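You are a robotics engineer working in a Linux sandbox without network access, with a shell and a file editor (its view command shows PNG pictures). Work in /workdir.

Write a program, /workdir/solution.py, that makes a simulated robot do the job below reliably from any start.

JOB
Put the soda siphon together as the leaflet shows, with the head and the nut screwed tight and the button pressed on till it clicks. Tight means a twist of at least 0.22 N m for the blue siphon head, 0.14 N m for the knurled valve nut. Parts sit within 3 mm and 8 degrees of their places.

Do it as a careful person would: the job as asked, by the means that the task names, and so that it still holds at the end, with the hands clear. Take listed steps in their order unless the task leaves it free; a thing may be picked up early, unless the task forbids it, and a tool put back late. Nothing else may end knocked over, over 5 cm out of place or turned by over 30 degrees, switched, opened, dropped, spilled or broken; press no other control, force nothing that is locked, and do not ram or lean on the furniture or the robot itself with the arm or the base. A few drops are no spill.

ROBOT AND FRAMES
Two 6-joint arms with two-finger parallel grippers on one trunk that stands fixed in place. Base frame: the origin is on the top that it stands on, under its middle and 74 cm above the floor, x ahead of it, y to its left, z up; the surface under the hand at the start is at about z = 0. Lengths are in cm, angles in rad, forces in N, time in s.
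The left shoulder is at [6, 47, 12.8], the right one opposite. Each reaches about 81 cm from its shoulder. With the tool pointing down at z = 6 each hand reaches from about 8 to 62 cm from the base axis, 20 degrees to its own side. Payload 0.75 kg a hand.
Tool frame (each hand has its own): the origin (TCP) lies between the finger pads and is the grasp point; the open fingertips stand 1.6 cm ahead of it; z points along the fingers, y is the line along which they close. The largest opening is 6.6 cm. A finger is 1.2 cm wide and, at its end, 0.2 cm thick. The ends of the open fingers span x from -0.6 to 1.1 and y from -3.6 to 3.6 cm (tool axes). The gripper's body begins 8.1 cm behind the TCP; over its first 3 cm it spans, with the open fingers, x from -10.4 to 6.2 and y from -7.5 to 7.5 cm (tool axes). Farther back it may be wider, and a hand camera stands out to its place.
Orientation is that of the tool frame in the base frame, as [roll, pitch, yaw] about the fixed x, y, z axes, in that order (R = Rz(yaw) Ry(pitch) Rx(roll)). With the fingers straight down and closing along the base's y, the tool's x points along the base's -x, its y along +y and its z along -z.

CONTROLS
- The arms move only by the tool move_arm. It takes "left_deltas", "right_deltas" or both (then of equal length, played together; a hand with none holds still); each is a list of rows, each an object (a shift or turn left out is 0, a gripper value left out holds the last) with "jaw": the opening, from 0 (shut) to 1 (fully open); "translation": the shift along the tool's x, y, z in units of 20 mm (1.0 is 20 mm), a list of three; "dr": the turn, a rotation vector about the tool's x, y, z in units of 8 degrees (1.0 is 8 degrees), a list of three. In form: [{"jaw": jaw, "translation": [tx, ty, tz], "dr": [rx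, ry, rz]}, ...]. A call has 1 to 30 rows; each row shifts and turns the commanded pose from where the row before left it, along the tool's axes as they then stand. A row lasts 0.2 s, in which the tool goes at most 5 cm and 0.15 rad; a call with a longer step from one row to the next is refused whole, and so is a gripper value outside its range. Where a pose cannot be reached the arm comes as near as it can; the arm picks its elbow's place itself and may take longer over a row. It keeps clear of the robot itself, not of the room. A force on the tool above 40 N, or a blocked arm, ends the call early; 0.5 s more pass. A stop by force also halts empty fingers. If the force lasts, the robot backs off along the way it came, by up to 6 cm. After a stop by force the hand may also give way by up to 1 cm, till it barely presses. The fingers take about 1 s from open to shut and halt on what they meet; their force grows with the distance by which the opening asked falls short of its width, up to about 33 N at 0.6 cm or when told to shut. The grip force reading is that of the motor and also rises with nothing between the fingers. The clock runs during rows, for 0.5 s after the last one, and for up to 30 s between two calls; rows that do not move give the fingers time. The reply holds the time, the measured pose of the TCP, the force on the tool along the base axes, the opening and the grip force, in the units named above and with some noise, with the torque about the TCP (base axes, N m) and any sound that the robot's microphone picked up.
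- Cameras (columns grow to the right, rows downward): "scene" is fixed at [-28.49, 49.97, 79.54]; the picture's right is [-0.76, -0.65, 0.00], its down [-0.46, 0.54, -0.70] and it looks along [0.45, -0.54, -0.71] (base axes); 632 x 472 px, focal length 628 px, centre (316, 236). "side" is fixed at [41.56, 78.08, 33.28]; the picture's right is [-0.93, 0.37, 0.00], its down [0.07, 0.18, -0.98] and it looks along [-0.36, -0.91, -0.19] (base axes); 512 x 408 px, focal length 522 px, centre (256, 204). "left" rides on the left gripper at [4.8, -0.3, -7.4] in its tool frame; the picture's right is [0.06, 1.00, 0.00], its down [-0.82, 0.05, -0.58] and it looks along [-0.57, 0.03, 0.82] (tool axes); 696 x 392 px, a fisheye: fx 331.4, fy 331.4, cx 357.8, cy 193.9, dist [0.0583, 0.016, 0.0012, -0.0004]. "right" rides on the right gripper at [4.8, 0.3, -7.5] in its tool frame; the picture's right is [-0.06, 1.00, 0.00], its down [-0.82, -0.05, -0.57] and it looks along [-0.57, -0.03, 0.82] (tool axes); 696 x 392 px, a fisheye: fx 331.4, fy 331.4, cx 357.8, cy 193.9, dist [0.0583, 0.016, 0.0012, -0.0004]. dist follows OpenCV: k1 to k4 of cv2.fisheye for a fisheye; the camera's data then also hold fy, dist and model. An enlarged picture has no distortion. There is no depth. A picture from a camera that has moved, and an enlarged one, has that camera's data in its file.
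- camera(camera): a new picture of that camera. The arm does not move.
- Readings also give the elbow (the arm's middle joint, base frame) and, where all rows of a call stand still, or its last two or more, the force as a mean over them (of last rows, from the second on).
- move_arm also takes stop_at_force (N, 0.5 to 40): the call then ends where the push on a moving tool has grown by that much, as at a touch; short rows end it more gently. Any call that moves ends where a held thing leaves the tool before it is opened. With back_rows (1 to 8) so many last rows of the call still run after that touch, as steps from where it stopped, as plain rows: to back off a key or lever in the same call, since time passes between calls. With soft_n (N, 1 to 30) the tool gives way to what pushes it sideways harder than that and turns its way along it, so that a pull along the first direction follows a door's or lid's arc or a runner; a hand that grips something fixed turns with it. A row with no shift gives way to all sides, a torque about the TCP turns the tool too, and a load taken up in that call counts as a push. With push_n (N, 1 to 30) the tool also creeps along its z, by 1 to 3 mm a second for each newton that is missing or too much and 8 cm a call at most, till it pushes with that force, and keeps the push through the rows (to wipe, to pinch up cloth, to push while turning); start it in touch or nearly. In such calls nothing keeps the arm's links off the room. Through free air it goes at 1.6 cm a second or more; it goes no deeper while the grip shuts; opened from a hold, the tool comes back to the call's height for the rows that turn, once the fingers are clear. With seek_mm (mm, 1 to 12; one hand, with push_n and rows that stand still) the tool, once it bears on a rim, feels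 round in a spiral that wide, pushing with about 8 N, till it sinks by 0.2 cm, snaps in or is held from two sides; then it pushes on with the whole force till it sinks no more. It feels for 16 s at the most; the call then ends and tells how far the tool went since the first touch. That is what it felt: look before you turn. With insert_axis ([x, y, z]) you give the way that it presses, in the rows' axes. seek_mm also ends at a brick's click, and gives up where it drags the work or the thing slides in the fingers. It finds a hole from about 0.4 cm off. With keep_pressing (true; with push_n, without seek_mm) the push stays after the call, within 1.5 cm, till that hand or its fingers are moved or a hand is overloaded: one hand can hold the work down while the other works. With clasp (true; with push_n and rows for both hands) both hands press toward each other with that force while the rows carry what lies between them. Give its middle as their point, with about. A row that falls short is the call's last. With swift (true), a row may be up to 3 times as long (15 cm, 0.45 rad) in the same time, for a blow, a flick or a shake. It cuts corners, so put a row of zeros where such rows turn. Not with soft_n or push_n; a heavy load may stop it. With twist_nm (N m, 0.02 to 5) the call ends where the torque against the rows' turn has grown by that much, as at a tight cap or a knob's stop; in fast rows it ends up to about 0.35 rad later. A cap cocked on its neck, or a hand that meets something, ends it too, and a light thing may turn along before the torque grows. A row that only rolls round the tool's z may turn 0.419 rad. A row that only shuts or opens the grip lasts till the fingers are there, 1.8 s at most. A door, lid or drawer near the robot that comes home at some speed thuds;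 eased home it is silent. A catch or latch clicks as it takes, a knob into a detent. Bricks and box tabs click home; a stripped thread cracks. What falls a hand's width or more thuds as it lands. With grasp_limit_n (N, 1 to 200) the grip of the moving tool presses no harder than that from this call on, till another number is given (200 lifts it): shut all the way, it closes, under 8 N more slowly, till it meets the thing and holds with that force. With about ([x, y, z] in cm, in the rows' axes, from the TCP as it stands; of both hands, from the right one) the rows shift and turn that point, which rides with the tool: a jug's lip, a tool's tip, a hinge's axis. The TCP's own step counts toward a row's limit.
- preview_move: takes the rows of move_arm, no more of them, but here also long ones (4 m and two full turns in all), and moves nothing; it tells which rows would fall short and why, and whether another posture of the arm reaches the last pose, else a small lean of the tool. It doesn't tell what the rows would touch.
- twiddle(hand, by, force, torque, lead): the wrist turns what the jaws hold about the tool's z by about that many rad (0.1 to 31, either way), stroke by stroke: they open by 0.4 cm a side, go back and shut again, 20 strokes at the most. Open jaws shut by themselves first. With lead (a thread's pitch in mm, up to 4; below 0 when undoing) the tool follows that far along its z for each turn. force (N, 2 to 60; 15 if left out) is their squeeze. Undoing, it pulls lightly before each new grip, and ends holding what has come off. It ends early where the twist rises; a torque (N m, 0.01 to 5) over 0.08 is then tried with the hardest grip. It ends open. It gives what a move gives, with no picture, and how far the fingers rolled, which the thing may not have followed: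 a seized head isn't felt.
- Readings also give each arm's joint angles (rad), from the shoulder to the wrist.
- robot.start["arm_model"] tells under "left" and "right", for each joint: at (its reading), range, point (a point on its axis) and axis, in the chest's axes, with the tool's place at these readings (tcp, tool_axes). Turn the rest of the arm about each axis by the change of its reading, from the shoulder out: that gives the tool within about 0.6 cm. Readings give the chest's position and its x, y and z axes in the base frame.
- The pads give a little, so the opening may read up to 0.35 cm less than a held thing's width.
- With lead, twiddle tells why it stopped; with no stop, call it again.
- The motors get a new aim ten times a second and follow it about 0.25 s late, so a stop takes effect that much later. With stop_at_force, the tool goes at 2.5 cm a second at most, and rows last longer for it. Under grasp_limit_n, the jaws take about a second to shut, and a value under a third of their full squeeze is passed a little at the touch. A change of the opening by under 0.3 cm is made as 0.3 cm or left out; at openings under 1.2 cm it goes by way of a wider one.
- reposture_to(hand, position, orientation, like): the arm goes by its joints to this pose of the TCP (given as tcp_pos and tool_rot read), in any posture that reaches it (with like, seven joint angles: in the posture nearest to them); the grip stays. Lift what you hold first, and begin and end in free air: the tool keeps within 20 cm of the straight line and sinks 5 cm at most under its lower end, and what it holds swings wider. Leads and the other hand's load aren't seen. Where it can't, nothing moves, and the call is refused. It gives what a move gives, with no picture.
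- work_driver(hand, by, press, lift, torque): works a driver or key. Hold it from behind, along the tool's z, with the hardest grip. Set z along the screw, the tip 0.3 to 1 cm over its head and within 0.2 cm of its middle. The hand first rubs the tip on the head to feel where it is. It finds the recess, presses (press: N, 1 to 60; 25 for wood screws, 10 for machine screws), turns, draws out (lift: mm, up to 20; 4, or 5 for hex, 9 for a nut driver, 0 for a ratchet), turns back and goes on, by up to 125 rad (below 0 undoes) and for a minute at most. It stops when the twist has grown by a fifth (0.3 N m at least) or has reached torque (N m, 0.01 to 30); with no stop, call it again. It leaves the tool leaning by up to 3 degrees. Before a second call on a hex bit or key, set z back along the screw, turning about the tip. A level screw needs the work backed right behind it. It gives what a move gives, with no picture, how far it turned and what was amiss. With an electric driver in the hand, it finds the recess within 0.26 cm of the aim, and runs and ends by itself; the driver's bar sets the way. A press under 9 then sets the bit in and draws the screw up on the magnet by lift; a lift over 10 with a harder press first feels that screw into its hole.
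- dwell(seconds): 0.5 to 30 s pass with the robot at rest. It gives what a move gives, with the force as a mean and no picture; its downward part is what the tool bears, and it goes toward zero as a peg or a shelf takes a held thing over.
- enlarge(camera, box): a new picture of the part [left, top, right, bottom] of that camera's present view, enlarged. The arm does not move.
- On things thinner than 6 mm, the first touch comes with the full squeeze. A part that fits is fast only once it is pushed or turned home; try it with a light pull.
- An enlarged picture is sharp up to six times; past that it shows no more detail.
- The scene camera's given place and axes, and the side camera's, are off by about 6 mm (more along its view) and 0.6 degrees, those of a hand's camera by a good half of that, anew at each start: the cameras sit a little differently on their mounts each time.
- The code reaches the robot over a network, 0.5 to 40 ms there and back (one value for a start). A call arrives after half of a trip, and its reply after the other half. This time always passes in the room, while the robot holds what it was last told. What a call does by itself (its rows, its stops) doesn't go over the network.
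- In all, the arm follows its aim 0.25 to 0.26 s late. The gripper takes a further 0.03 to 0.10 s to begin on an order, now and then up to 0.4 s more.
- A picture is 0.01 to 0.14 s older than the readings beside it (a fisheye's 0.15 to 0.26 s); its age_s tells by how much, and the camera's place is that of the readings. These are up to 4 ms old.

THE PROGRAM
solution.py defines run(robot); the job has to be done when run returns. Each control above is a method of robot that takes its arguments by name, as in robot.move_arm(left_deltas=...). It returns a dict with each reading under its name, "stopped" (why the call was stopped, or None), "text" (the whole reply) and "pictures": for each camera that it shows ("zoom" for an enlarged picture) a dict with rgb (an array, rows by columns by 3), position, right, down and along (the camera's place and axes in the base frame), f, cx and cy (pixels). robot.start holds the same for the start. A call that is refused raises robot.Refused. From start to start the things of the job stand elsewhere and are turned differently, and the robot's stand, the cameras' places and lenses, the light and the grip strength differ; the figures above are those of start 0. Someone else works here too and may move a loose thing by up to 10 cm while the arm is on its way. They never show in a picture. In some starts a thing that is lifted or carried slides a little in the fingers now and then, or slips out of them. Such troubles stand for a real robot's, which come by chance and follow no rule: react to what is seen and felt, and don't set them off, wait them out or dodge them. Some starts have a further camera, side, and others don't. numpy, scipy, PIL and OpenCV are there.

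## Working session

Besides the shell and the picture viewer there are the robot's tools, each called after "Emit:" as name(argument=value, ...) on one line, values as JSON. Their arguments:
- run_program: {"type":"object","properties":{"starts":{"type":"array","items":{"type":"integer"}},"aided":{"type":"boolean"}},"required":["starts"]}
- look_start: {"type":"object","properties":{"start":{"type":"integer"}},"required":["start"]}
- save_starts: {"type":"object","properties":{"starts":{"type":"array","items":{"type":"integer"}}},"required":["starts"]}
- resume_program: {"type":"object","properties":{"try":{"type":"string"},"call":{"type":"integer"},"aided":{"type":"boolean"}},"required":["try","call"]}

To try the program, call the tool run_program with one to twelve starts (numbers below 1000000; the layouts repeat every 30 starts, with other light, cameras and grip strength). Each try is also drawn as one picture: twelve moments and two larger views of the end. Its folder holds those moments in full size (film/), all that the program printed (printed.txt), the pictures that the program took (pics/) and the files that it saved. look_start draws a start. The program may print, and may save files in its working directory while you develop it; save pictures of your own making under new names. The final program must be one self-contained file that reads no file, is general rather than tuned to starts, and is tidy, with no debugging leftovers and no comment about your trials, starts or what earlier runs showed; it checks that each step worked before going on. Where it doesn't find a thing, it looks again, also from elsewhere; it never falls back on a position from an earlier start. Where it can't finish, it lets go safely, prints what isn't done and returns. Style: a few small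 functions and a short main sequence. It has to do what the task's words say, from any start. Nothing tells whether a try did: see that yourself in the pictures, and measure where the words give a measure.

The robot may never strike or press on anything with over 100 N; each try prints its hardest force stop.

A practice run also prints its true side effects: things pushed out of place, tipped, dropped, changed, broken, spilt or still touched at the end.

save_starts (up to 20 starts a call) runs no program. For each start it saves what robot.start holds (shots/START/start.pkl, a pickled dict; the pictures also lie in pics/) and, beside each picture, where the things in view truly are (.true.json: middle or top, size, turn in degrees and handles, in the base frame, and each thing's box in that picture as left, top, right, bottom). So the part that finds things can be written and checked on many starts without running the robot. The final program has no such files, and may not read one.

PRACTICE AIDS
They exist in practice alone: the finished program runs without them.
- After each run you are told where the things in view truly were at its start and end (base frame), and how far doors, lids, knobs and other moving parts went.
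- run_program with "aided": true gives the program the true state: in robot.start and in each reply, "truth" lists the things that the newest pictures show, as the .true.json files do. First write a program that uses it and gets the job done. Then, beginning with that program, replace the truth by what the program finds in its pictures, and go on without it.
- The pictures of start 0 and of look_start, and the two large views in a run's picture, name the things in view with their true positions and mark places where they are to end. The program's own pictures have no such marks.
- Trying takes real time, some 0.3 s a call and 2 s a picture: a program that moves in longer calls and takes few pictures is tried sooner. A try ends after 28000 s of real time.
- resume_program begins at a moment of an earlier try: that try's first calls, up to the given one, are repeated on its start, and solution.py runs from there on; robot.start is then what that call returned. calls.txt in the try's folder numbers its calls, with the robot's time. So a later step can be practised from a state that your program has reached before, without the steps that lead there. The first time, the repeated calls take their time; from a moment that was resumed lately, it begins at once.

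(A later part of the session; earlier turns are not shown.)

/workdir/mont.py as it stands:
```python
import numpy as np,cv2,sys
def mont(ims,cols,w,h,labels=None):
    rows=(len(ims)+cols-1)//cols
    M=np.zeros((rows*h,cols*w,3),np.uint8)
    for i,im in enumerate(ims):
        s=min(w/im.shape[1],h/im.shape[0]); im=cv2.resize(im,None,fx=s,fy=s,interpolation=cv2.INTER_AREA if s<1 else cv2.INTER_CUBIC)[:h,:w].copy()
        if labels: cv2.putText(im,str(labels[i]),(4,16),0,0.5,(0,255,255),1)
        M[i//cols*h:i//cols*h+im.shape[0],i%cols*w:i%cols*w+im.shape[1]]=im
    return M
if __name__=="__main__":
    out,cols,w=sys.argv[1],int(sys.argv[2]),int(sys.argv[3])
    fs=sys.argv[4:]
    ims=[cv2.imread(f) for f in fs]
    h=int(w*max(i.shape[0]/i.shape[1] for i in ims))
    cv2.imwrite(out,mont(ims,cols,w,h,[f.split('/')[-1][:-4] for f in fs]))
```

View /workdir/v/m.png

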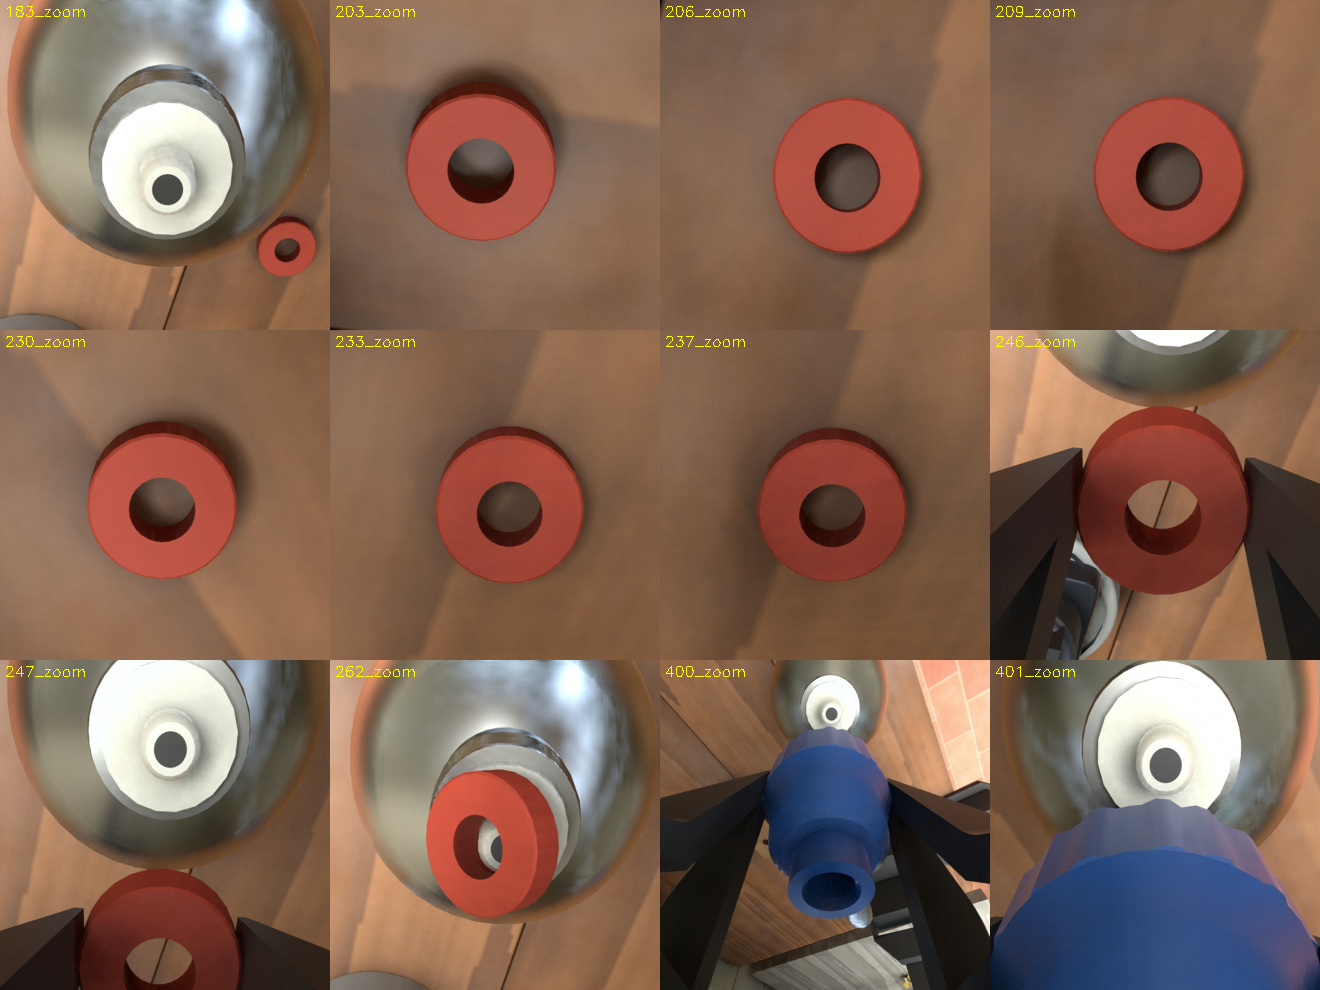

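```bash
cd /workdir/runs/043_start113/pics; ls | grep png | tr '\n' ' ' | cut -c300-1500; echo; cd ../../043_start116/pics;  ls | grep png | tr '\n' ' ' | cut -c300-1500; cd /workdir; sed -n 140,260p src/05_shapes.py; cat src/03_view.py
```

```text
5_right.png 086_zoom.png 089_zoom.png 093_right.png 094_zoom.png 095_zoom.png 096_zoom.png 097_zoom.png 100_right.png 101_zoom.png 102_zoom.png 106_zoom.png 109_zoom.png 126_left.png 127_zoom.png 130_zoom.png 134_zoom.png 149_left.png 150_zoom.png 153_left.png 154_zoom.png 158_left.png 159_zoom.png 162_zoom.png 165_zoom.png 173_zoom.png 174_zoom.png 197_zoom.png 215_left.png 216_zoom.png 220_zoom.png 223_zoom.png 231_zoom.png 232_zoom.png 245_zoom.png 266_zoom.png 290_right.png 291_zoom.png 295_zoom.png 298_zoom.png 315_left.png 316_zoom.png 320_zoom.png 323_zoom.png 333_zoom.png 334_zoom.png 364_zoom.png 379_zoom.png 398_zoom.png 419_zoom.png 432_zoom.png 447_left.png 448_zoom.png 451_zoom.png 454_zoom.png 461_zoom.png 462_zoom.png 485_left.png 486_zoom.png 489_zoom.png 492_zoom.png 502_zoom.png 503_zoom.png 538_zoom.png 553_zoom.png 569_zoom.png 586_zoom.png 604_right.png 605_zoom.png 610_zoom.png 613_zoom.png 619_zoom.png 620_zoom.png 634_zoom.png 

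6_left.png 087_zoom.png 091_zoom.png 094_zoom.png 114_left.png 115_zoom.png 119_left.png 120_zoom.png 123_zoom.png 126_zoom.png 137_zoom.png 138_zoom.png 162_zoom.png 182_left.png 183_zoom.png 186_zoom.png 189_zoom.png 197_zoom.png 198_zoom.png 217_zoom.png 240_right.png 241_zoom.png 244_right.png 245_zoom.png 249_right.png 250_zoom.png 253_right.png 254_zoom.png 257_right.png 258_zoom.png 262_right.png 263_zoom.png 266_right.png 267_zoom.png 270_right.png 271_zoom.png 
        steps = np.geomspace(0.06, np.linalg.norm(view.c - points, axis=1), 90, axis=1)
        sight = points[:, None] + unit(view.c - points)[:, None] * steps[..., None]
        hidden = np.any([thing.holds(sight).any(axis=1) for thing in (self, *blockers)], axis=0)
        return points[~hidden], ways[~hidden]


class Fingers:
    """The room that an arm's fingers take up, a little on the large side."""

    def __init__(self, arm):
        (self.p, self.R), self.opening = arm.pose, arm.opening

    def holds(self, points):
        x, y, z = np.moveaxis((points - self.p) @ self.R, -1, 0)
        back, out = 1.75 - z, np.abs(y) - self.opening / 2
        return (back > 0) & (out > -0.1) & (out < 0.4 + 0.45 * back) & (np.abs(x - 0.25) < 0.75 + 0.2 * back)


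def gradients(view):
    if not hasattr(view, "slopes"):
        image = cv2.GaussianBlur(np.log(view.rgb.astype(np.float32) + 25), (0, 0), 1.3)
        view.slopes = [cv2.Sobel(image, cv2.CV_32F, *d, ksize=3, scale=1 / 8) for d in ((1, 0), (0, 1))]
        view.faint = max(3.0 * np.median(np.linalg.norm(view.slopes[0], axis=-1)), 0.004)
    return view.slopes


def edge_maps(view, blur):
    """For eight directions, how clearly an edge faces that way at each pixel (half size)."""
    gx, gy = gradients(view)
    if not hasattr(view, "maps"):
        view.maps = []
        for a in np.arange(8) * np.pi / 8:
            along = np.linalg.norm(gx * np.float32(np.cos(a)) + gy * np.float32(np.sin(a)), axis=-1)
            across = np.linalg.norm(gy * np.float32(np.cos(a)) - gx * np.float32(np.sin(a)), axis=-1)
            power = np.maximum(along - 1.5 * across - 0.5 * view.faint, 0)
            view.maps.append(cv2.resize(power / (power + 2 * view.faint), None, fx=0.5, fy=0.5,
                                        interpolation=cv2.INTER_AREA))
    return np.array([cv2.GaussianBlur(m, (0, 0), blur) - cv2.GaussianBlur(m, (0, 0), 3 * blur + 2) * 0.7
                     for m in view.maps])


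def edge_motion(view, part, pivot, freedom, blockers):
    """The edges' pixels and normals, and how the pixels move with each freedom."""
    points, ways = part.edges(view, blockers)
    distinct = np.sort(np.unique(view.project(points) // 5, axis=0, return_index=True)[1])
    points, ways = points[distinct], ways[distinct]
    uv = view.project(points)
    normals = unit(view.project(points + 0.01 * ways) - uv)[:, ::-1] * [1, -1]
    moves = freedom[:, None, :3] + np.cross(freedom[:, None, 3:], points - pivot)
    return uv, normals, (view.project(points + 0.001 * moves) - uv) / 0.001


def nearest_edges(view, uv, normals, reach):
    """How far along each normal the clearest edge lies, and whether there is one."""
    steps = np.arange(-reach - 1, reach + 2)
    line = (uv[:, None] + normals[:, None] * steps[:, None]).astype(np.float32)
    gx, gy = (cv2.remap(g, line[..., 0], line[..., 1], cv2.INTER_LINEAR) for g in gradients(view))
    nx, ny = normals.T[:, :, None, None]
    power, across = np.linalg.norm(gx * nx + gy * ny, axis=-1), np.linalg.norm(gx * ny - gy * nx, axis=-1)
    before, here, after = power[:, :-2], power[:, 1:-1], power[:, 2:]
    peaks = (here >= before) & (here > after) & (here > view.faint) & (here > 1.5 * across[:, 1:-1])
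    best = np.argmax(peaks * np.sqrt(here) * np.exp(-0.5 * (steps[1:-1] / (0.7 * reach)) ** 2), axis=1)
    pick = np.arange(len(uv)), best
    bend = np.minimum(before[pick] - 2 * here[pick] + after[pick], -1e-6)
    return steps[best + 1] + np.clip((before[pick] - after[pick]) / (2 * bend), -0.5, 0.5), peaks[pick]


def loose(shift, tilt=0.0, R=np.eye(3)):
    """Freedoms for `fit`: how far a part may lie off along, and be turned about, each axis of R."""
    spread = np.r_[np.broadcast_to(shift, 3), np.broadcast_to(tilt, 3)]
    return (np.kron(np.eye(2), R.T) * spread[:, None])[spread > 0]


def fit(view, guess, freedom, blockers=(), pivot=None):
    """Moves a part within its freedoms till its edges lie on the picture's; `quality` is the share that do."""
    pivot = guess.middle if pivot is None else pivot

    def placed(x):
        motion = x @ freedom
        R = turn(motion[3:])
        return guess.moved(R, pivot - R @ pivot + motion[:3]), pivot + motion[:3]

    def polish(x):
        for reach in (8, 5, 4, 4):
            uv, normals, motion = edge_motion(view, *placed(x), freedom, blockers)
            if len(uv) < 20:
                return 0.0, 0.0, x
            miss, found = nearest_edges(view, uv, normals, reach)
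            J, step = np.einsum("knc,nc->nk", motion, normals), np.zeros(len(x))
            for _ in range(4):
                weight = 0.15 * found / (1 + ((miss - J @ step) / (0.3 * reach)) ** 2) ** 2
                step = np.linalg.solve(J.T @ (J * weight[:, None]) + np.eye(len(x)), J.T @ (weight * miss) - x)
            x = x + step
        hits = found * np.exp(-0.5 * ((miss - J @ step) / 2.2) ** 2)
        return hits.mean() - 0.006 * x @ x, hits.mean(), x

    uv, normals, motion = edge_motion(view, guess, pivot, freedom, blockers)
    if len(uv) < 20:
        return placed(np.zeros(len(freedom)))[0]
    every = slice(None, None, len(uv) // 200 + 1)
    uv, motion, facing = uv[every], motion[:, every], np.round(bearing(normals[every].T) / np.pi * 8).astype(int) % 8
    pixels = np.einsum("knc,lnc->kl", motion, motion) / len(uv)
    random = np.random.default_rng(0)
    trials = np.vstack([np.zeros(len(freedom)), 1.3 * random.standard_normal((4000, len(freedom)))])
    for blur in (3.0, 1.5, 0.8):
        maps = edge_maps(view, blur)
        at = np.round((uv + np.tensordot(trials, motion, 1) - 0.5) / 2).astype(int)
        score = maps[facing, np.clip(at[..., 1], 0, maps.shape[1] - 1), np.clip(at[..., 0], 0, maps.shape[2] - 1)]
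        score = score.mean(axis=1) / maps.std() - 0.03 * np.sum(trials ** 2, axis=1)
        best = []
        for x in trials[np.argsort(-score)[:400]]:
            if all((x - b) @ pixels @ (x - b) > 30 for b in best) and len(best) < 4 * blur + 1:
                best.append(x)
        scatter = np.linalg.cholesky(np.linalg.inv(pixels / (2 * blur) ** 2 + 2 * np.eye(len(freedom))))
        trials = np.vstack([best] + [b + random.standard_normal((3000 // len(best), len(b))) @ scatter.T for b in best])
    _, quality, x = max((polish(x) for x in best[:3]), key=lambda result: result[0])
    part = placed(x)[0]
    part.quality = quality
    return part


# ---------------------------------------------------------------- pictures

class View:
    """A picture and the true pose of its camera."""

    def __init__(self, picture, arm=None):
        self.picture, self.arm, self.rgb = picture, arm, np.asarray(picture["rgb"])
        self.fisheye = picture.get("model") == "fisheye"
        self.focal = np.array([picture["f"], picture.get("fy", picture["f"])])
        self.middle = np.array([picture["cx"], picture["cy"]])
        u, _, vt = np.linalg.svd(np.array([picture["right"], picture["down"], picture["along"]]).T)
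        self.c, self.R = np.array(picture["position"], float), u @ vt
        if arm is not None:
            self.read = arm.read
            p, R = forward(arm.side, arm.read)
            self.on_tool = R.T @ (self.c - p), R.T @ self.R
            self.place(arm.offsets, arm.mount)

    def place(self, offsets, mount):
        self.q = self.read + offsets
        self.tool = p, R = forward(self.arm.side, self.q)
        self.c, self.R = p + R @ (self.on_tool[0] + mount[:3]), R @ turn(mount[3:]) @ self.on_tool[1]

    def unsquash(self, point, way, share):
        """Makes up for a thing at this point being squashed one way to a share of its width."""
        squash = np.eye(3) - (1 - share) * np.outer(way, way)
        self.c, self.R = point + np.linalg.solve(squash, self.c - point), squash @ self.R

    def stretch(self, angle):
        k, a2 = self.picture["dist"], angle * angle
        return 1 + a2 * (k[0] + a2 * (k[1] + a2 * (k[2] + a2 * k[3])))

    def project(self, points):
        X = (np.asarray(points) - self.c) @ self.R
        if self.fisheye:
            radius = np.hypot(X[..., 0], X[..., 1]) + 1e-9
            angle = np.minimum(np.arctan2(radius, X[..., 2]), 1.6)
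            scale = angle * self.stretch(angle) / radius
        else:
            scale = 1 / np.maximum(X[..., 2], 1e-3)
        return self.middle + self.focal * X[..., :2] * scale[..., None]

    def rays(self, pixels):
        xy = (np.asarray(pixels, float) - self.middle) / self.focal
        radius = np.linalg.norm(xy, axis=-1, keepdims=True) + 1e-9
        angle = np.arctan(radius)
        if self.fisheye:
            for _ in range(8):
                angle = radius / self.stretch(angle)
        return np.concatenate([xy / radius * np.sin(angle), np.cos(angle)], axis=-1) @ self.R.T

    def sample(self, image, points):
        """The image's values at a grid of points in space; 0 outside the picture."""
        uv = self.project(points).astype(np.float32)
        return cv2.remap(image, uv[..., 0], uv[..., 1], cv2.INTER_LINEAR)


class Plan:
    """A grid on the table, or on another level."""

    def __init__(self, cell, low=(-14.0, -48.0), high=(52.0, 48.0), z=0.0):
        self.cell, self.low, self.z = cell, np.array(low), z
        self.x, self.y = np.meshgrid(np.arange(low[0], high[0], cell), np.arange(low[1], high[1], cell))
        self.grid = np.stack([self.x, self.y, np.full_like(self.x, z)], axis=-1)

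    def points(self, cells):
        xy = self.low + np.asarray(cells, float) * self.cell
        return np.concatenate([xy, np.full_like(xy[..., :1], self.z)], axis=-1)
```

```bash
cd /workdir; A=runs/043_start113/pics; B=runs/043_start116/pics; python3 mont.py v/m.png 4 330 $A/231_zoom.png $A/245_zoom.png $A/266_zoom.png $A/334_zoom.png $B/217_zoom.png $B/241_zoom.png $B/240_right.png $B/000_scene.png; python3 mont.py v/m2.png 1 1000 $B/240_right.png
```

```text
(no output)
```

View /workdir/v/m.png

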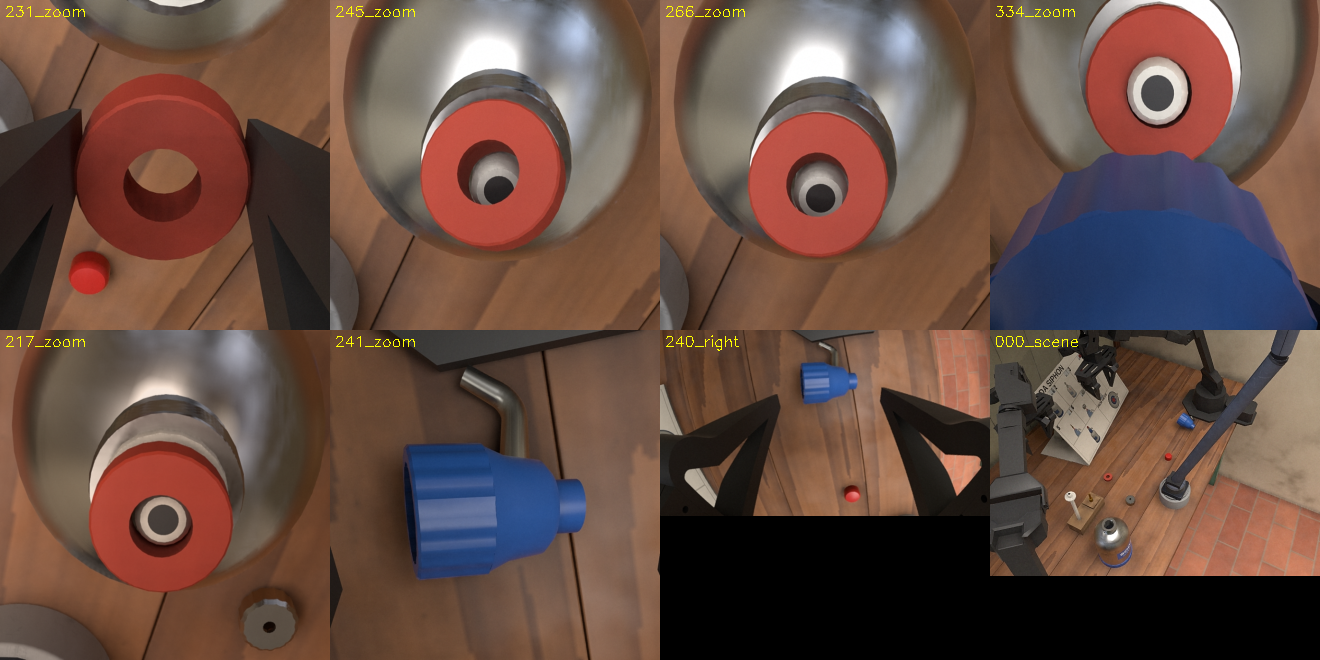

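View /workdir/v/m2.png

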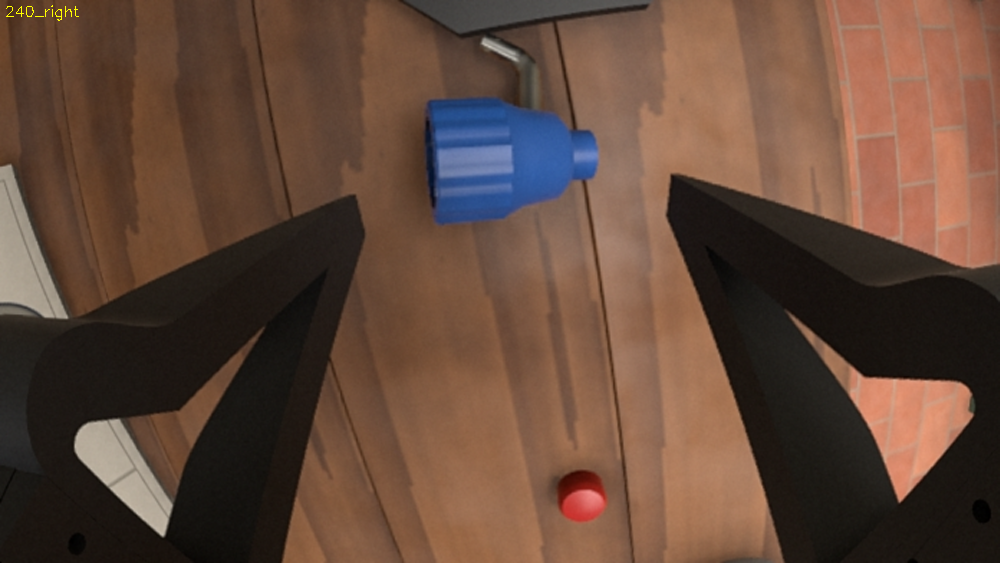

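```bash
cd /workdir; A=runs/043_start118/pics; python3 mont.py v/m.png 4 340 $A/280_left.png $A/289_zoom.png $A/306_left.png $A/314_zoom.png $A/326_left.png $A/334_zoom.png $A/340_left.png $A/348_zoom.png $A/354_left.png $A/361_zoom.png $A/369_left.png $A/376_zoom.png $A/382_left.png $A/390_zoom.png; sed -n '268,352p' runs/043_start118/calls.txt | awk '{printf "%s:%s:%s  ", $1,$2,substr($4,1,4)}'; for n in 314 334 348 361 376 390; do cat $A/${n}_zoom.json | tr -d ' \n' | cut -c1-260; echo; done
```

```text
268:443.2:came  269:443.2:enla  270:449.5:move  271:450.2:repo  272:450.2:enla  273:452.4:move  274:453.2:move  275:453.2:enla  276:455.8:move  277:456.8:move  278:457.7:move  279:458.6:move  280:460.2:move  281:461.5:move  282:463.0:move  283:463.9:move  284:466.4:move  285:469.0:move  286:469.7:repo  287:469.7:came  288:469.7:enla  289:476.9:move  290:477.6:repo  291:477.6:enla  292:479.8:move  293:480.6:move  294:480.6:enla  295:483.2:move  296:484.4:move  297:486.8:move  298:490.1:move  299:490.8:repo  300:490.8:came  301:490.8:enla  302:498.8:move  303:499.5:repo  304:499.5:enla  305:501.7:move  306:502.4:move  307:502.4:enla  308:505.1:move  309:506.3:move  310:508.6:move  311:512.8:move  312:513.5:repo  313:513.5:came  314:513.5:enla  315:519.8:move  316:520.5:repo  317:520.5:enla  318:522.8:move  319:523.6:move  320:523.6:enla  321:526.2:move  322:527.3:move  323:528.5:move  324:530.6:move  325:532.9:move  326:533.6:repo  327:533.6:came  328:533.7:enla  329:540.4:move  330:541.1:repo  331:541.1:enla  332:543.4:move  333:544.1:move  334:544.1:enla  335:546.7:move  336:547.9:move  337:550.0:move  338:552.7:move  339:553.5:repo  340:553.5:came  341:553.5:enla  342:561.1:move  343:561.8:repo  344:561.8:enla  345:564.0:move  346:564.8:move  347:564.8:enla  348:567.4:move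  349:568.3:move  350:569.2:move  351:570.1:move  352:571.9:move  {"position":[18.41,4.96,13.88],"right":[0.846,-0.5313,0.0448],"down":[-0.4642,-0.6926,0.5521],"along":[-0.2623,-0.4879,-0.8326],"f":635.3,"cx":347.3,"cy":446.6,"age_s":0.203}

{"position":[19.61,3.29,13.91],"right":[0.5135,-0.8576,0.0301],"down":[-0.7314,-0.4189,0.5381],"along":[-0.4489,-0.2982,-0.8424],"f":628.6,"cx":353.7,"cy":441.4,"age_s":0.21}

{"position":[11.32,-0.64,13.48],"right":[-0.3722,0.9279,-0.0239],"down":[0.7271,0.3075,0.6138],"along":[0.5769,0.2111,-0.7891],"f":637.9,"cx":353.9,"cy":447.2,"age_s":0.189}

{"position":[17.83,5.17,13.85],"right":[0.9159,-0.398,0.0522],"down":[-0.3568,-0.7477,0.56],"along":[-0.1838,-0.5315,-0.8269],"f":635.6,"cx":355.1,"cy":446.8,"age_s":0.198}

{"position":[18.98,4.39,13.95],"right":[0.7476,-0.6625,0.0469],"down":[-0.5744,-0.6096,0.5463],"along":[-0.3334,-0.4353,-0.8363],"f":637.9,"cx":348.7,"cy":446.9,"age_s":0.214}

{"position":[20.22,2.42,14.0],"right":[0.3713,-0.9283,0.0191],"down":[-0.7882,-0.3043,0.535],"along":[-0.4909,-0.2136,-0.8446],"f":637.9,"cx":351.3,"cy":448.1,"age_s":0.189}
```

View /workdir/v/m.png

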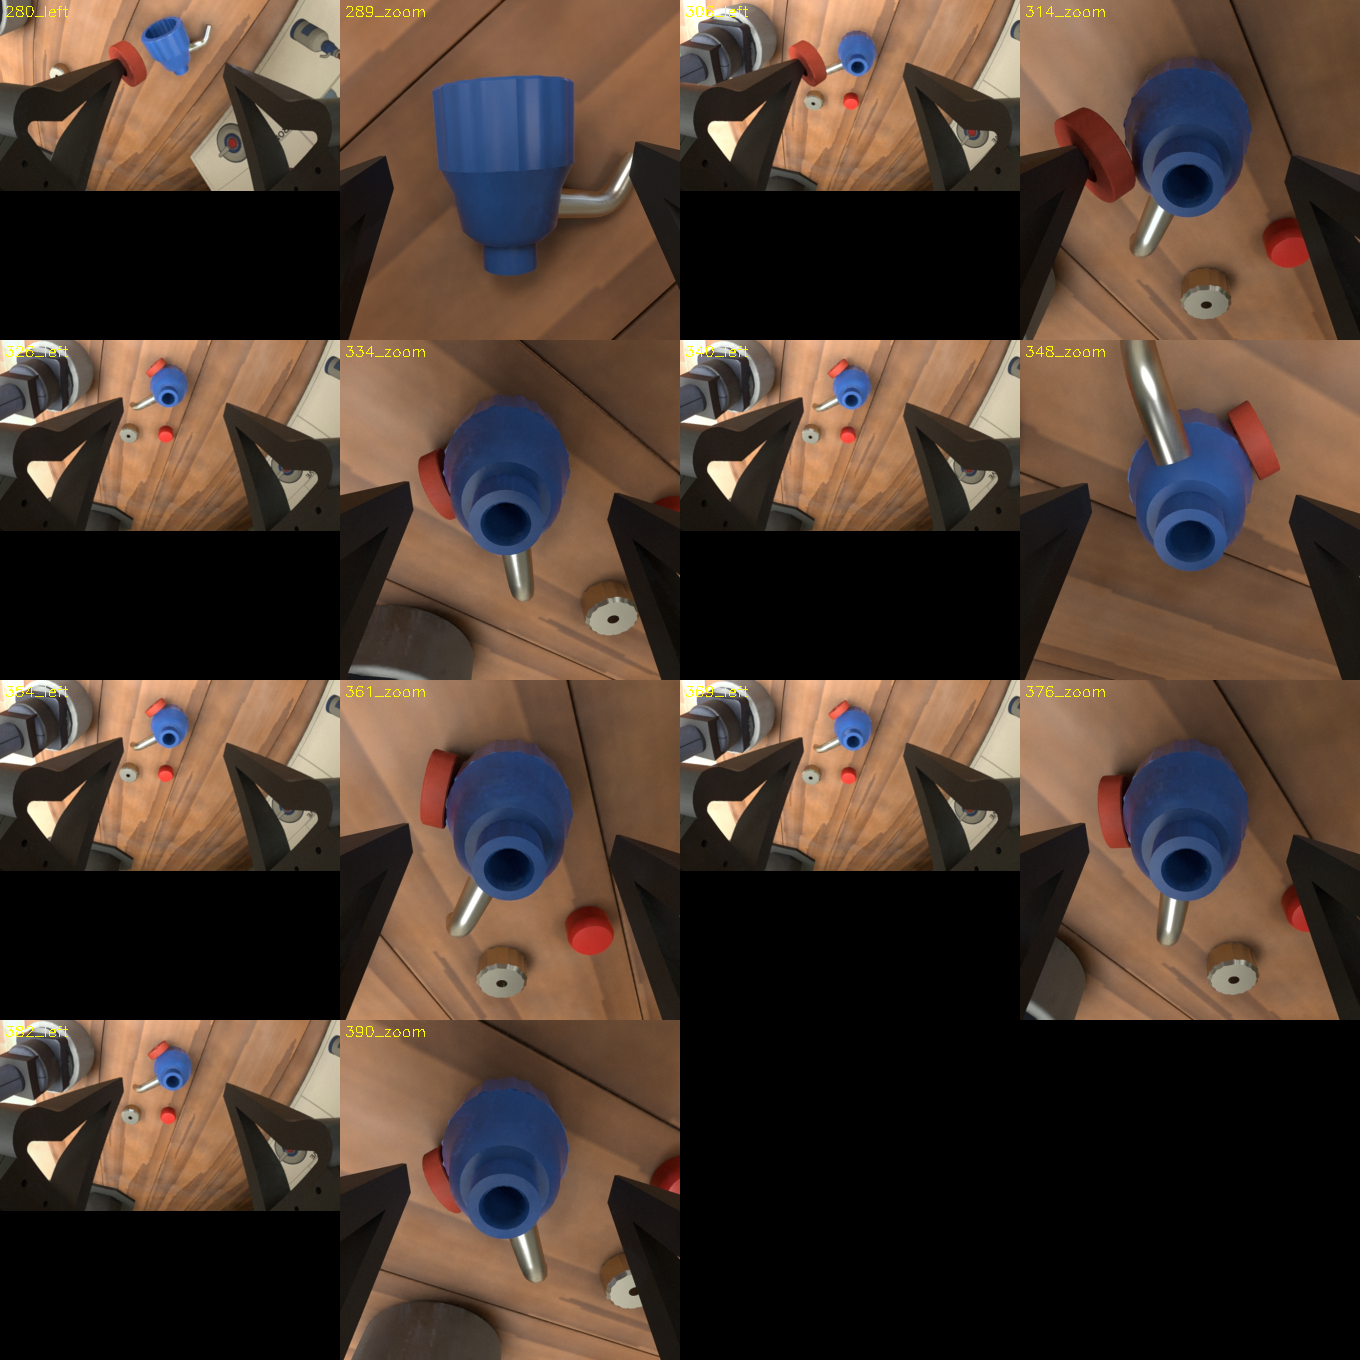

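```bash
cd /workdir; cat > t44.py <<'E'
import glob,os,cv2,numpy as np
out=[]
for d in sorted(glob.glob('runs/037_*')+glob.glob('runs/043_*')):
    z=sorted(int(os.path.basename(f).split('_')[0]) for f in glob.glob(d+'/pics/*_zoom.png'))
    def red(n):
        im=cv2.imread(f'{d}/pics/{n:03d}_zoom.png').astype(float); return np.mean((im[...,2]>2.0*im[...,1])&(im[...,2]>60))
    for i in range(len(z)-2):
        if z[i+1]==z[i]+1 and red(z[i])>0.12 and z[i+2]-z[i+1]>8:
            im=cv2.resize(cv2.imread(f'{d}/pics/{z[i+2]:03d}_zoom.png'),(230,230)); cv2.putText(im,f'{d[-3:]} {z[i+2]} n{z[i+2]-z[i+1]}',(3,14),0,.5,(0,255,255),1); out.append(im); break
while len(out)%6: out.append(out[0]*0)
cv2.imwrite('v/m.png',np.vstack([np.hstack(out[i:i+6]) for i in range(0,len(out),6)]))
E
python3 t44.py; for d in runs/030_* runs/038_*; do echo == $d; sed -n '/^held seal/,/^tamp seal/p' $d/out.txt | grep -E "^held seal|above|bears|twist|^tamp|^stack" | cut -c1-190; done | head -120
```

```text
== runs/030_start100
held seal 154 [ 0.   -0.03  1.63] [ 0.01 -0.   -1.  ] was [-0.13  0.    1.73] [ 0. -0. -1.] 0.81 0.83 terr [ 0.19 -0.15 -0.04] tilt 0
stack 155 [27.58 32.97 -0.01] [ 0.    0.01 -0.01] 0.6 terr [ 0.18 -0.13 -0.06] tilt 0 [('tube', 1.5, 1.5, 0)] -175.0
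[160] above p [27.63 33.1  21.13] e [ 0.04  0.1  -0.04] er [-0.07  0.06  0.12] lag [  2 -21   0   1   6   0] F [9.4, -7.7, 4.9] M [-0.01, -0.24, -0.01] o 2.52 11.2
bears at 18.60 [18.7, 19.6] 0 [ 0.1 -0.1 10.3]
stack 171 [27.68 32.9  -0.18] [ 0.02 -0.   -0.03] 0.57 terr [ 0.28 -0.2  -0.23] tilt 0 [('seal', np.float64(18.76), 18.7, 0)] -175.0
tamp seal miss 0.39 [18.2, 19.1] 0 [0.  0.  9.9] rise -0.16
== runs/030_start81
== runs/030_start83
held seal 184 [0.02 0.14 1.74] [ 0.02  0.   -1.  ] was [-0.09  0.    1.72] [-0. -0. -1.] 0.86 0.86 terr [ 0.66  0.01 -0.1 ] tilt 0
stack 185 [ 8.08 18.1  -0.01] [-0.01  0.01 -0.01] 0.55 terr [ 0.58  0.1  -0.06] tilt 0 [('tube', 1.5, 1.5, 0)] 161.0
[190] above p [ 7.92 17.93 21.21] e [-0.07 -0.06 -0.12] er [ 0.24  0.18 -0.19] lag [  2 -28   4   0  -6   0] F [2.4, -12.0, 4.7] M [0.31, -0.04, 0.0] o 2.59 9.6
bears at 18.29 [18.4, 19.4] 1 [-0.1  0.  10.1]
stack 203 [ 8.1  17.96 -0.08] [-0.   -0.02  0.03] 0.62 terr [ 0.6  -0.04 -0.13] tilt 0 [('seal', np.float64(18.4), 18.4, 1)] 161.0
tamp seal miss 0.16 [18.0, 19.0] 1 [-0.1  0.1  9.7] rise -0.12
== runs/030_start84
held seal 158 [0.17 0.16 1.97] [ 0.01 -0.   -1.  ] was [ 0.22 -0.    2.05] [-0.  0. -1.] 0.66 0.66 terr [0.65 0.04 0.11] tilt 0
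stack 159 [ 8.24 18.24 -0.05] [ 0.03  0.03 -0.05] 0.58 terr [ 0.74  0.04 -0.1 ] tilt 0 [('tube', 1.5, 1.5, 0)] 117.0
[163] above p [ 8.21 18.   21.64] e [ 0.02 -0.01 -0.02] er [-0.08 -0.04 -0.1 ] lag [ 4 -1  2 -2 -3  5] F [0.6, -0.8, 5.0] M [0.13, 0.04, 0.02] o 2.44 9.5
bears at 18.72 [18.6, 19.5] 0 [ 0.  -0.1 10.3]
stack 175 [ 8.24 18.18 -0.  ] [0.07 0.02 0.01] 0.56 terr [ 0.74 -0.02 -0.05] tilt 0 [('seal', np.float64(18.73), 18.6, 0)] 117.0
tamp seal miss 0.08 [17.9, 18.8] 0 [0.  0.2 9.6] rise -0.01
== runs/030_start85
held seal 187 [0.05 0.12 1.8 ] [ 0.01  0.   -1.  ] was [ 0.05 -0.    1.86] [ 0.  0. -1.] 0.89 0.9 terr [-0.12  0.09 -0.18] tilt 0
stack 188 [ 2.2  16.47  0.05] [ 0.01 -0.01  0.05] 0.62 terr [-0.2   0.17 -0.  ] tilt 0 [('tube', 1.5, 1.5, 0)] -75.0
[189] above p [ 2.11 16.33 21.41] e [ 0.   -0.04 -0.  ] er [ 0.16  0.23 -0.06] lag [  6 -30   4  -1  -8   8] F [-0.1, -12.6, 5.5] M [0.43, -0.18, -0.02] o 2.58 9.7
bears at 17.72 [17.9, 18.8] 0 [-0.1 -0.1  9.6]
stack 205 [ 2.43 16.59 -0.1 ] [ 0.22  0.23 -0.01] 0.64 terr [-0.17  0.09 -0.15] tilt 0 [('seal', np.float64(17.81), 17.9, 0)] -77.0
tamp seal miss 0.09 [17.9, 18.8] 1 [0.  0.1 9.6] rise -0.09
== runs/030_start87
held seal 185 [-0.03  0.01  1.72] [ 0.02 -0.01 -1.  ] was [-0.04  0.    1.79] [ 0.01 -0.   -1.  ] 0.88 0.88 terr [ 0.79  0.14 -0.15] tilt 1
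stack 186 [ 8.19 12.25  0.04] [-0.02 -0.01  0.04] 0.65 terr [ 0.79  0.15 -0.01] tilt 0 [('tube', 1.5, 1.5, 0)] -112.0
[188] above p [ 8.12 12.22 21.33] e [-0.06 -0.02 -0.01] er [-0.02  0.22  0.03] lag [  6 -31   2  -1   4  -3] F [1.9, -13.6, 2.0] M [-0.12, -0.1, -0.01] o 2.59 9.6
bears at 19.60 [19.7, 20.6] 1 [-0.1 -0.1 11.4]
[190] twist 0.40 [ 8.23 12.4  19.47] j5 0.00 tilt 1.5 push 7 F [0.2, -2.1, 5.2] M -0.00 lag 0.03 o 2.59
bears at 19.43 [19.5, 20.5] 1 [-0.1  0.  11.2]
[192] twist 0.40 [ 8.14 12.42 19.19] j5 -0.39 tilt 1.5 push 7 F [-0.8, -2.3, 4.2] M 0.01 lag 0.06 o 2.59
bears at 18.71 [18.8, 19.8] 0 [-0.1 -0.1 10.5]
stack 202 [ 8.21 12.23 -0.05] [0.01 0.1  0.04] 0.66 terr [ 0.81  0.13 -0.1 ] tilt 0 [('seal', np.float64(18.8), 18.8, 0)] -112.0
tamp seal miss 0.07 [17.9, 18.8] 0 [0.  0.2 9.6] rise -0.09
== runs/030_start88
held seal 206 [-0.21  0.15  1.7 ] [ 0.02  0.   -1.  ] was [-0.24 -0.    1.81] [ 0.01  0.   -1.  ] 0.64 0.66 terr [ 0.28 -0.04 -0.18] tilt 1
stack 207 [ 2.2  19.62  0.05] [0.01 0.05 0.05] 0.6 terr [ 0.3  -0.08  0.  ] tilt 0 [('tube', 1.5, 1.5, 0)] 60.0
[212] above p [ 2.09 19.78 21.29] e [0.09 0.03 0.03] er [ 0.15 -0.04 -0.05] lag [  6 -22   2  -2   0   1] F [-0.3, -11.3, 3.0] M [-0.44, 0.13, 0.03] o 2.52 9.5
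bears at 18.76 [18.9, 19.8] 0 [ 0.   0.  10.5]
stack 223 [ 2.21 19.6  -0.22] [ 0.01 -0.02 -0.08] 0.68 terr [ 0.31 -0.1  -0.27] tilt 0 [('seal', np.float64(18.89), 18.9, 0)] 60.0
tamp seal miss 0.06 [17.9, 18.8] 0 [0.  0.1 9.6] rise -0.14
== runs/030_start89
held seal 162 [-0.05  0.    1.67] [ 0.01 -0.   -1.  ] was [ 0.  -0.   1.7] [-0.  0. -1.] 0.9 0.9 terr [ 0.43 -0.23 -0.13] tilt 0
stack 163 [ 1.95 15.86  0.01] [-0.    0.05  0.01] 0.58 terr [ 0.45 -0.14 -0.04] tilt 0 [('tube', 1.5, 1.5, 0)] 150.0
[168] above p [ 1.93 15.97 21.12] e [-0.    0.07 -0.1 ] er [ 0.42 -0.14 -0.2 ] lag [ -4  -3 -14   4   4  -2] F [0.3, 11.2, -7.2] M [-0.32, -0.04, 0.06] o 2.58 10.1
bears at 18.51 [18.6, 19.6] 0 [ 0.  -0.1 10.3]
stack 179 [ 1.93 15.71 -0.24] [ 0.   -0.03 -0.09] 0.64 terr [ 0.43 -0.29 -0.29] tilt 0 [('seal', np.float64(18.66), 18.6, 0)] 150.0
tamp seal miss 0.06 [17.9, 18.8] 0 [0.  0.1 9.6] rise -0.15
== runs/030_start90
held seal 182 [ 0.1  -0.01  1.84] [ 0.01  0.   -1.  ] was [-0.03 -0.    1.79] [ 0.  0. -1.] 0.92 0.93 terr [ 0.14 -0.28 -0.18] tilt 0
stack 183 [13.96 13.36  0.01] [0.03 0.06 0.01] 0.6 terr [ 0.06 -0.24 -0.04] tilt 0 [('tube', 1.5, 1.5, 0)] -87.0
[186] above p [14.05 13.29 21.4 ] e [ 0.02  0.03 -0.01] er [-0.02  0.05 -0.22] lag [ -2 -32   0  -3   5  -1] F [3.1, -15.2, 2.9] M [-0.32, 0.01, 0.02] o 2.64 9.6
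bears at 18.53 [18.6, 19.6] 1 [ 0.   0.  10.3]
stack 198 [14.02 13.22 -0.15] [-0.01 -0.02 -0.02] 0.68 terr [ 0.12 -0.38 -0.2 ] tilt 0 [('seal', np.float64(18.66), 18.6, 1)] -87.0
tamp seal miss 0.47 [18.3, 19.3] 1 [ 0.   0.1 10. ] rise -0.13
== runs/030_start91
held seal 158 [0.09 0.06 1.68] [ 0.01 -0.   -1.  ] was [0.01 0.   1.78] [ 0. -0. -1.] 0.68 0.65 terr [ 1.06 -0.01 -0.02] tilt 0
stack 159 [15.57 13.51 -0.03] [-0.   -0.   -0.03] 0.63 terr [ 1.07  0.01 -0.08] tilt 0 [('tube', 1.5, 1.5, 0)] 84.0
[163] above p [15.62 13.36 21.32] e [ 0.02 -0.02  0.01] er [-0.24 -0.13 -0.08] lag [-5  1 -2  3  0 -1] F [0.2, -2.3, 4.4] M [-0.03, -0.04, 0.02] o 2.45 9.6
bears at 18.99 [18.9, 19.9] 1 [ 0.  -0.1 10.6]
[169] twist 0.40 [15.59 13.62 18.9 ] j5 0.00 tilt 1.0 push 7 F [1.5, -0.7, 5.4] M 0.05 lag 0.03 o 2.69
bears at 18.60 [18.6, 19.5] 1 [ 0.  -0.1 10.2]
stack 179 [15.61 13.37 -0.09] [ 0.    0.   -0.03] 0.58 terr [ 1.11 -0.13 -0.14] tilt 0 [('seal', np.float64(18.66), 18.6, 1)] 84.0
tamp seal miss 0.09 [17.9, 18.9] 1 [0.  0.1 9.6] rise -0.06
== runs/030_start92
held seal 183 [0.11 0.13 1.69] [ 0.02 -0.   -1.  ] was [0.09 0.   1.68] [ 0. -0. -1.] 0.91 0.92 terr [ 0.05 -0.05  0.02] tilt 1
stack 184 [ 18.53 -19.65  -0.03] [ 0.08 -0.1  -0.03] 0.58 terr [ 0.03 -0.05 -0.08] tilt 0 [('tube', 1.5, 1.5, 0)] -48.0
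[187] above p [ 18.67 -19.53  21.36] e [ 0.01 -0.02  0.05] er [ 0.18  0.01 -0.47] lag [  4   0 -14   2   5  -1] F [-4.4, -10.5, -8.0] M [0.35, -0.29, -0.02] o 2.6 12.0
bears at 18.66 [18.6, 19.6] 2 [ 0.   0.1 10.3]
stack 200 [ 18.56 -19.54  -0.11] [ 0.09  0.01 -0.03] 0.68 terr [ 0.06  0.06 -0.16] tilt 0 [('seal', np.float64(18.74), 18.6, 1)] -48.0
tamp seal miss 0.56 [18.4, 19.3] 1 [ 0.  -0.1 10. ] rise -0.08
== runs/030_start93
held seal 160 [-0.15  0.05  1.82] [ 0.02  0.   -1.  ] was [-0.08 -0.    1.74] [-0.  0. -1.] 0.9 0.87 terr [-0.38 -0.22 -0.22] tilt 0
stack 161 [ 4.96 16.33 -0.03] [-0.01 -0.01 -0.03] 0.6 terr [-0.44 -0.17 -0.08] tilt 0 [('tube', 1.5, 1.5, 0)] -18.0
[166] above p [ 4.88 16.44 21.3 ] e [ 0.01  0.03 -0.13] er [0.01 0.01 0.13] lag [-2 -2 -5 -3  8 -6] F [-1.3, -3.6, 3.5] M [-0.31, 0.05, 0.04] o 2.65 11.0
bears at 18.32 [18.5, 19.5] 1 [ 0.  -0.1 10.2]
stack 179 [ 4.91 16.26 -0.06] [-0.08  0.07  0.03] 0.58 terr [-0.49 -0.24 -0.11] tilt 0 [('seal', np.float64(18.42), 18.5, 1)] -18.0
tamp seal miss 0.05 [17.9, 18.8] 0 [0.  0.1 9.6] rise -0.10
== runs/038_start102
held seal 133 [-0.04  0.16  1.71] [ 0.02 -0.   -1.  ] was [-0.04 -0.    1.7 ] [-0.  0. -1.] 0.91 0.89 terr [0.29 0.07 0.  ] tilt 0
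stack 134 [ 7.42 14.76 -0.02] [ 0.02  0.04 -0.02] 0.58 terr [ 0.32  0.06 -0.07] tilt 0 [('tube', 1.5, 1.5, 0)] 134.0
[136] above p [ 7.26 14.73 21.45] e [-0.01  0.03 -0.05] er [-0.02 -0.02  0.06] lag [ -3 -29 -17   3   6  -4] F [-1.3, -4.8, -5.9] M [-0.03, -0.14, 0.02] o 2.58 9.4
bears at 18.51 [18.5, 19.5] 0 [ 0.1 -0.1 10.2]
stack 148 [ 7.43 14.69  0.11] [0.02 0.02 0.03] 0.66 terr [ 0.33 -0.01  0.06] tilt 0 [('seal', np.float64(18.42), 18.5, 0)] 134.0
tamp seal miss -0.08 [17.9, 18.8] 0 [0.  0.1 9.5] rise 0.08
== runs/038_start104
held seal 183 [0.21 0.07 1.77] [ 0.01 -0.   -1.  ] was [0.05 0.   1.77] [ 0. -0. -1.] 0.92 0.91 terr [-0.14 -0.25 -0.13] tilt 0
stack 184 [ 6.66 16.69  0.05] [-0.02 -0.02  0.05] 0.6 terr [-0.24 -0.21 -0.  ] tilt 0 [('tube', 1.5, 1.5, 0)] 109.0
[187] above p [ 6.73 16.51 21.51] e [0.04 0.05 0.  ] er [ 0.04 -0.16 -0.11] lag [  2  -1 -15   0  -5  -3] F [0.6, 9.8, -5.6] M [0.4, 0.1, 0.0] o 2.58 9.3
bears at 17.87 [18.0, 18.9] 0 [-0.1  0.   9.7]
stack 203 [ 6.67 16.67  0.04] [-0.01  0.06  0.  ] 0.7 terr [-0.23 -0.23 -0.01] tilt 0 [('seal', np.float64(17.83), 18.0, 0)] 109.0
tamp seal miss -0.06 [17.9, 18.8] 0 [0.  0.  9.6] rise 0.04
== runs/038_start106
held seal 164 [0.04 0.02 1.77] [-0. -0. -1.] was [0.03 0.   1.68] [-0. -0. -1.] 0.6 0.64 terr [-0.19 -0.13  0.05] tilt 0
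stack 165 [ 1.84 19.6  -0.04] [-0.09  0.03 -0.04] 0.46 terr [-0.26 -0.2  -0.09] tilt 0 [('tube', 1.5, 1.5, 0)] -29.0
[167] above p [ 1.8  19.56 21.34] e [-0.03  0.01 -0.02] er [-0.07  0.18  0.27] lag [ -2 -23   2  -1   6   2] F [-2.8, -11.9, 3.2] M [-0.36, -0.03, 0.04] o 2.42 9.6
bears at 18.77 [18.7, 19.6] 0 [-0.1 -0.1 10.3]
stack 178 [ 1.91 19.55 -0.08] [0.07 0.06 0.03] 0.56 terr [-0.19 -0.25 -0.13] tilt 0 [('seal', np.float64(18.88), 18.7, 0)] -29.0
tamp seal miss 0.44 [18.3, 19.4] 2 [ 0.   0.  10.1] rise -0.11
== runs/038_start107
held seal 198 [0.06 0.01 1.92] [-0.01 -0.   -1.  ] was [-0.08  0.    1.91] [ 0. -0. -1.] 0.63 0.66 terr [ 0.17 -0.23  0.12] tilt 3
stack 199 [ 6.9  14.78 -0.04] [ 0.    0.08 -0.04] 0.62 terr [ 0.2  -0.22 -0.09] tilt 0 [('tube', 1.5, 1.5, 0)] 24.0
[204] above p [ 6.78 14.67 21.75] e [-0.12 -0.07  0.03] er [-0.03  0.11 -0.05] lag [ 0 -5  3  0 -5  1] F [-0.6, -1.2, 6.9] M [0.21, -0.08, 0.01] o 2.47 9.4
bears at 18.79 [18.6, 19.6] 2 [ 0.1 -0.1 10.3]
stack 216 [ 6.86 14.74  0.18] [-0.01  0.08  0.09] 0.6 terr [ 0.16 -0.26  0.13] tilt 0 [('seal', np.float64(18.69), 18.6, 2)] 24.0
tamp seal miss -0.03 [17.9, 18.8] 0 [0.  0.1 9.6] rise 0.09
```

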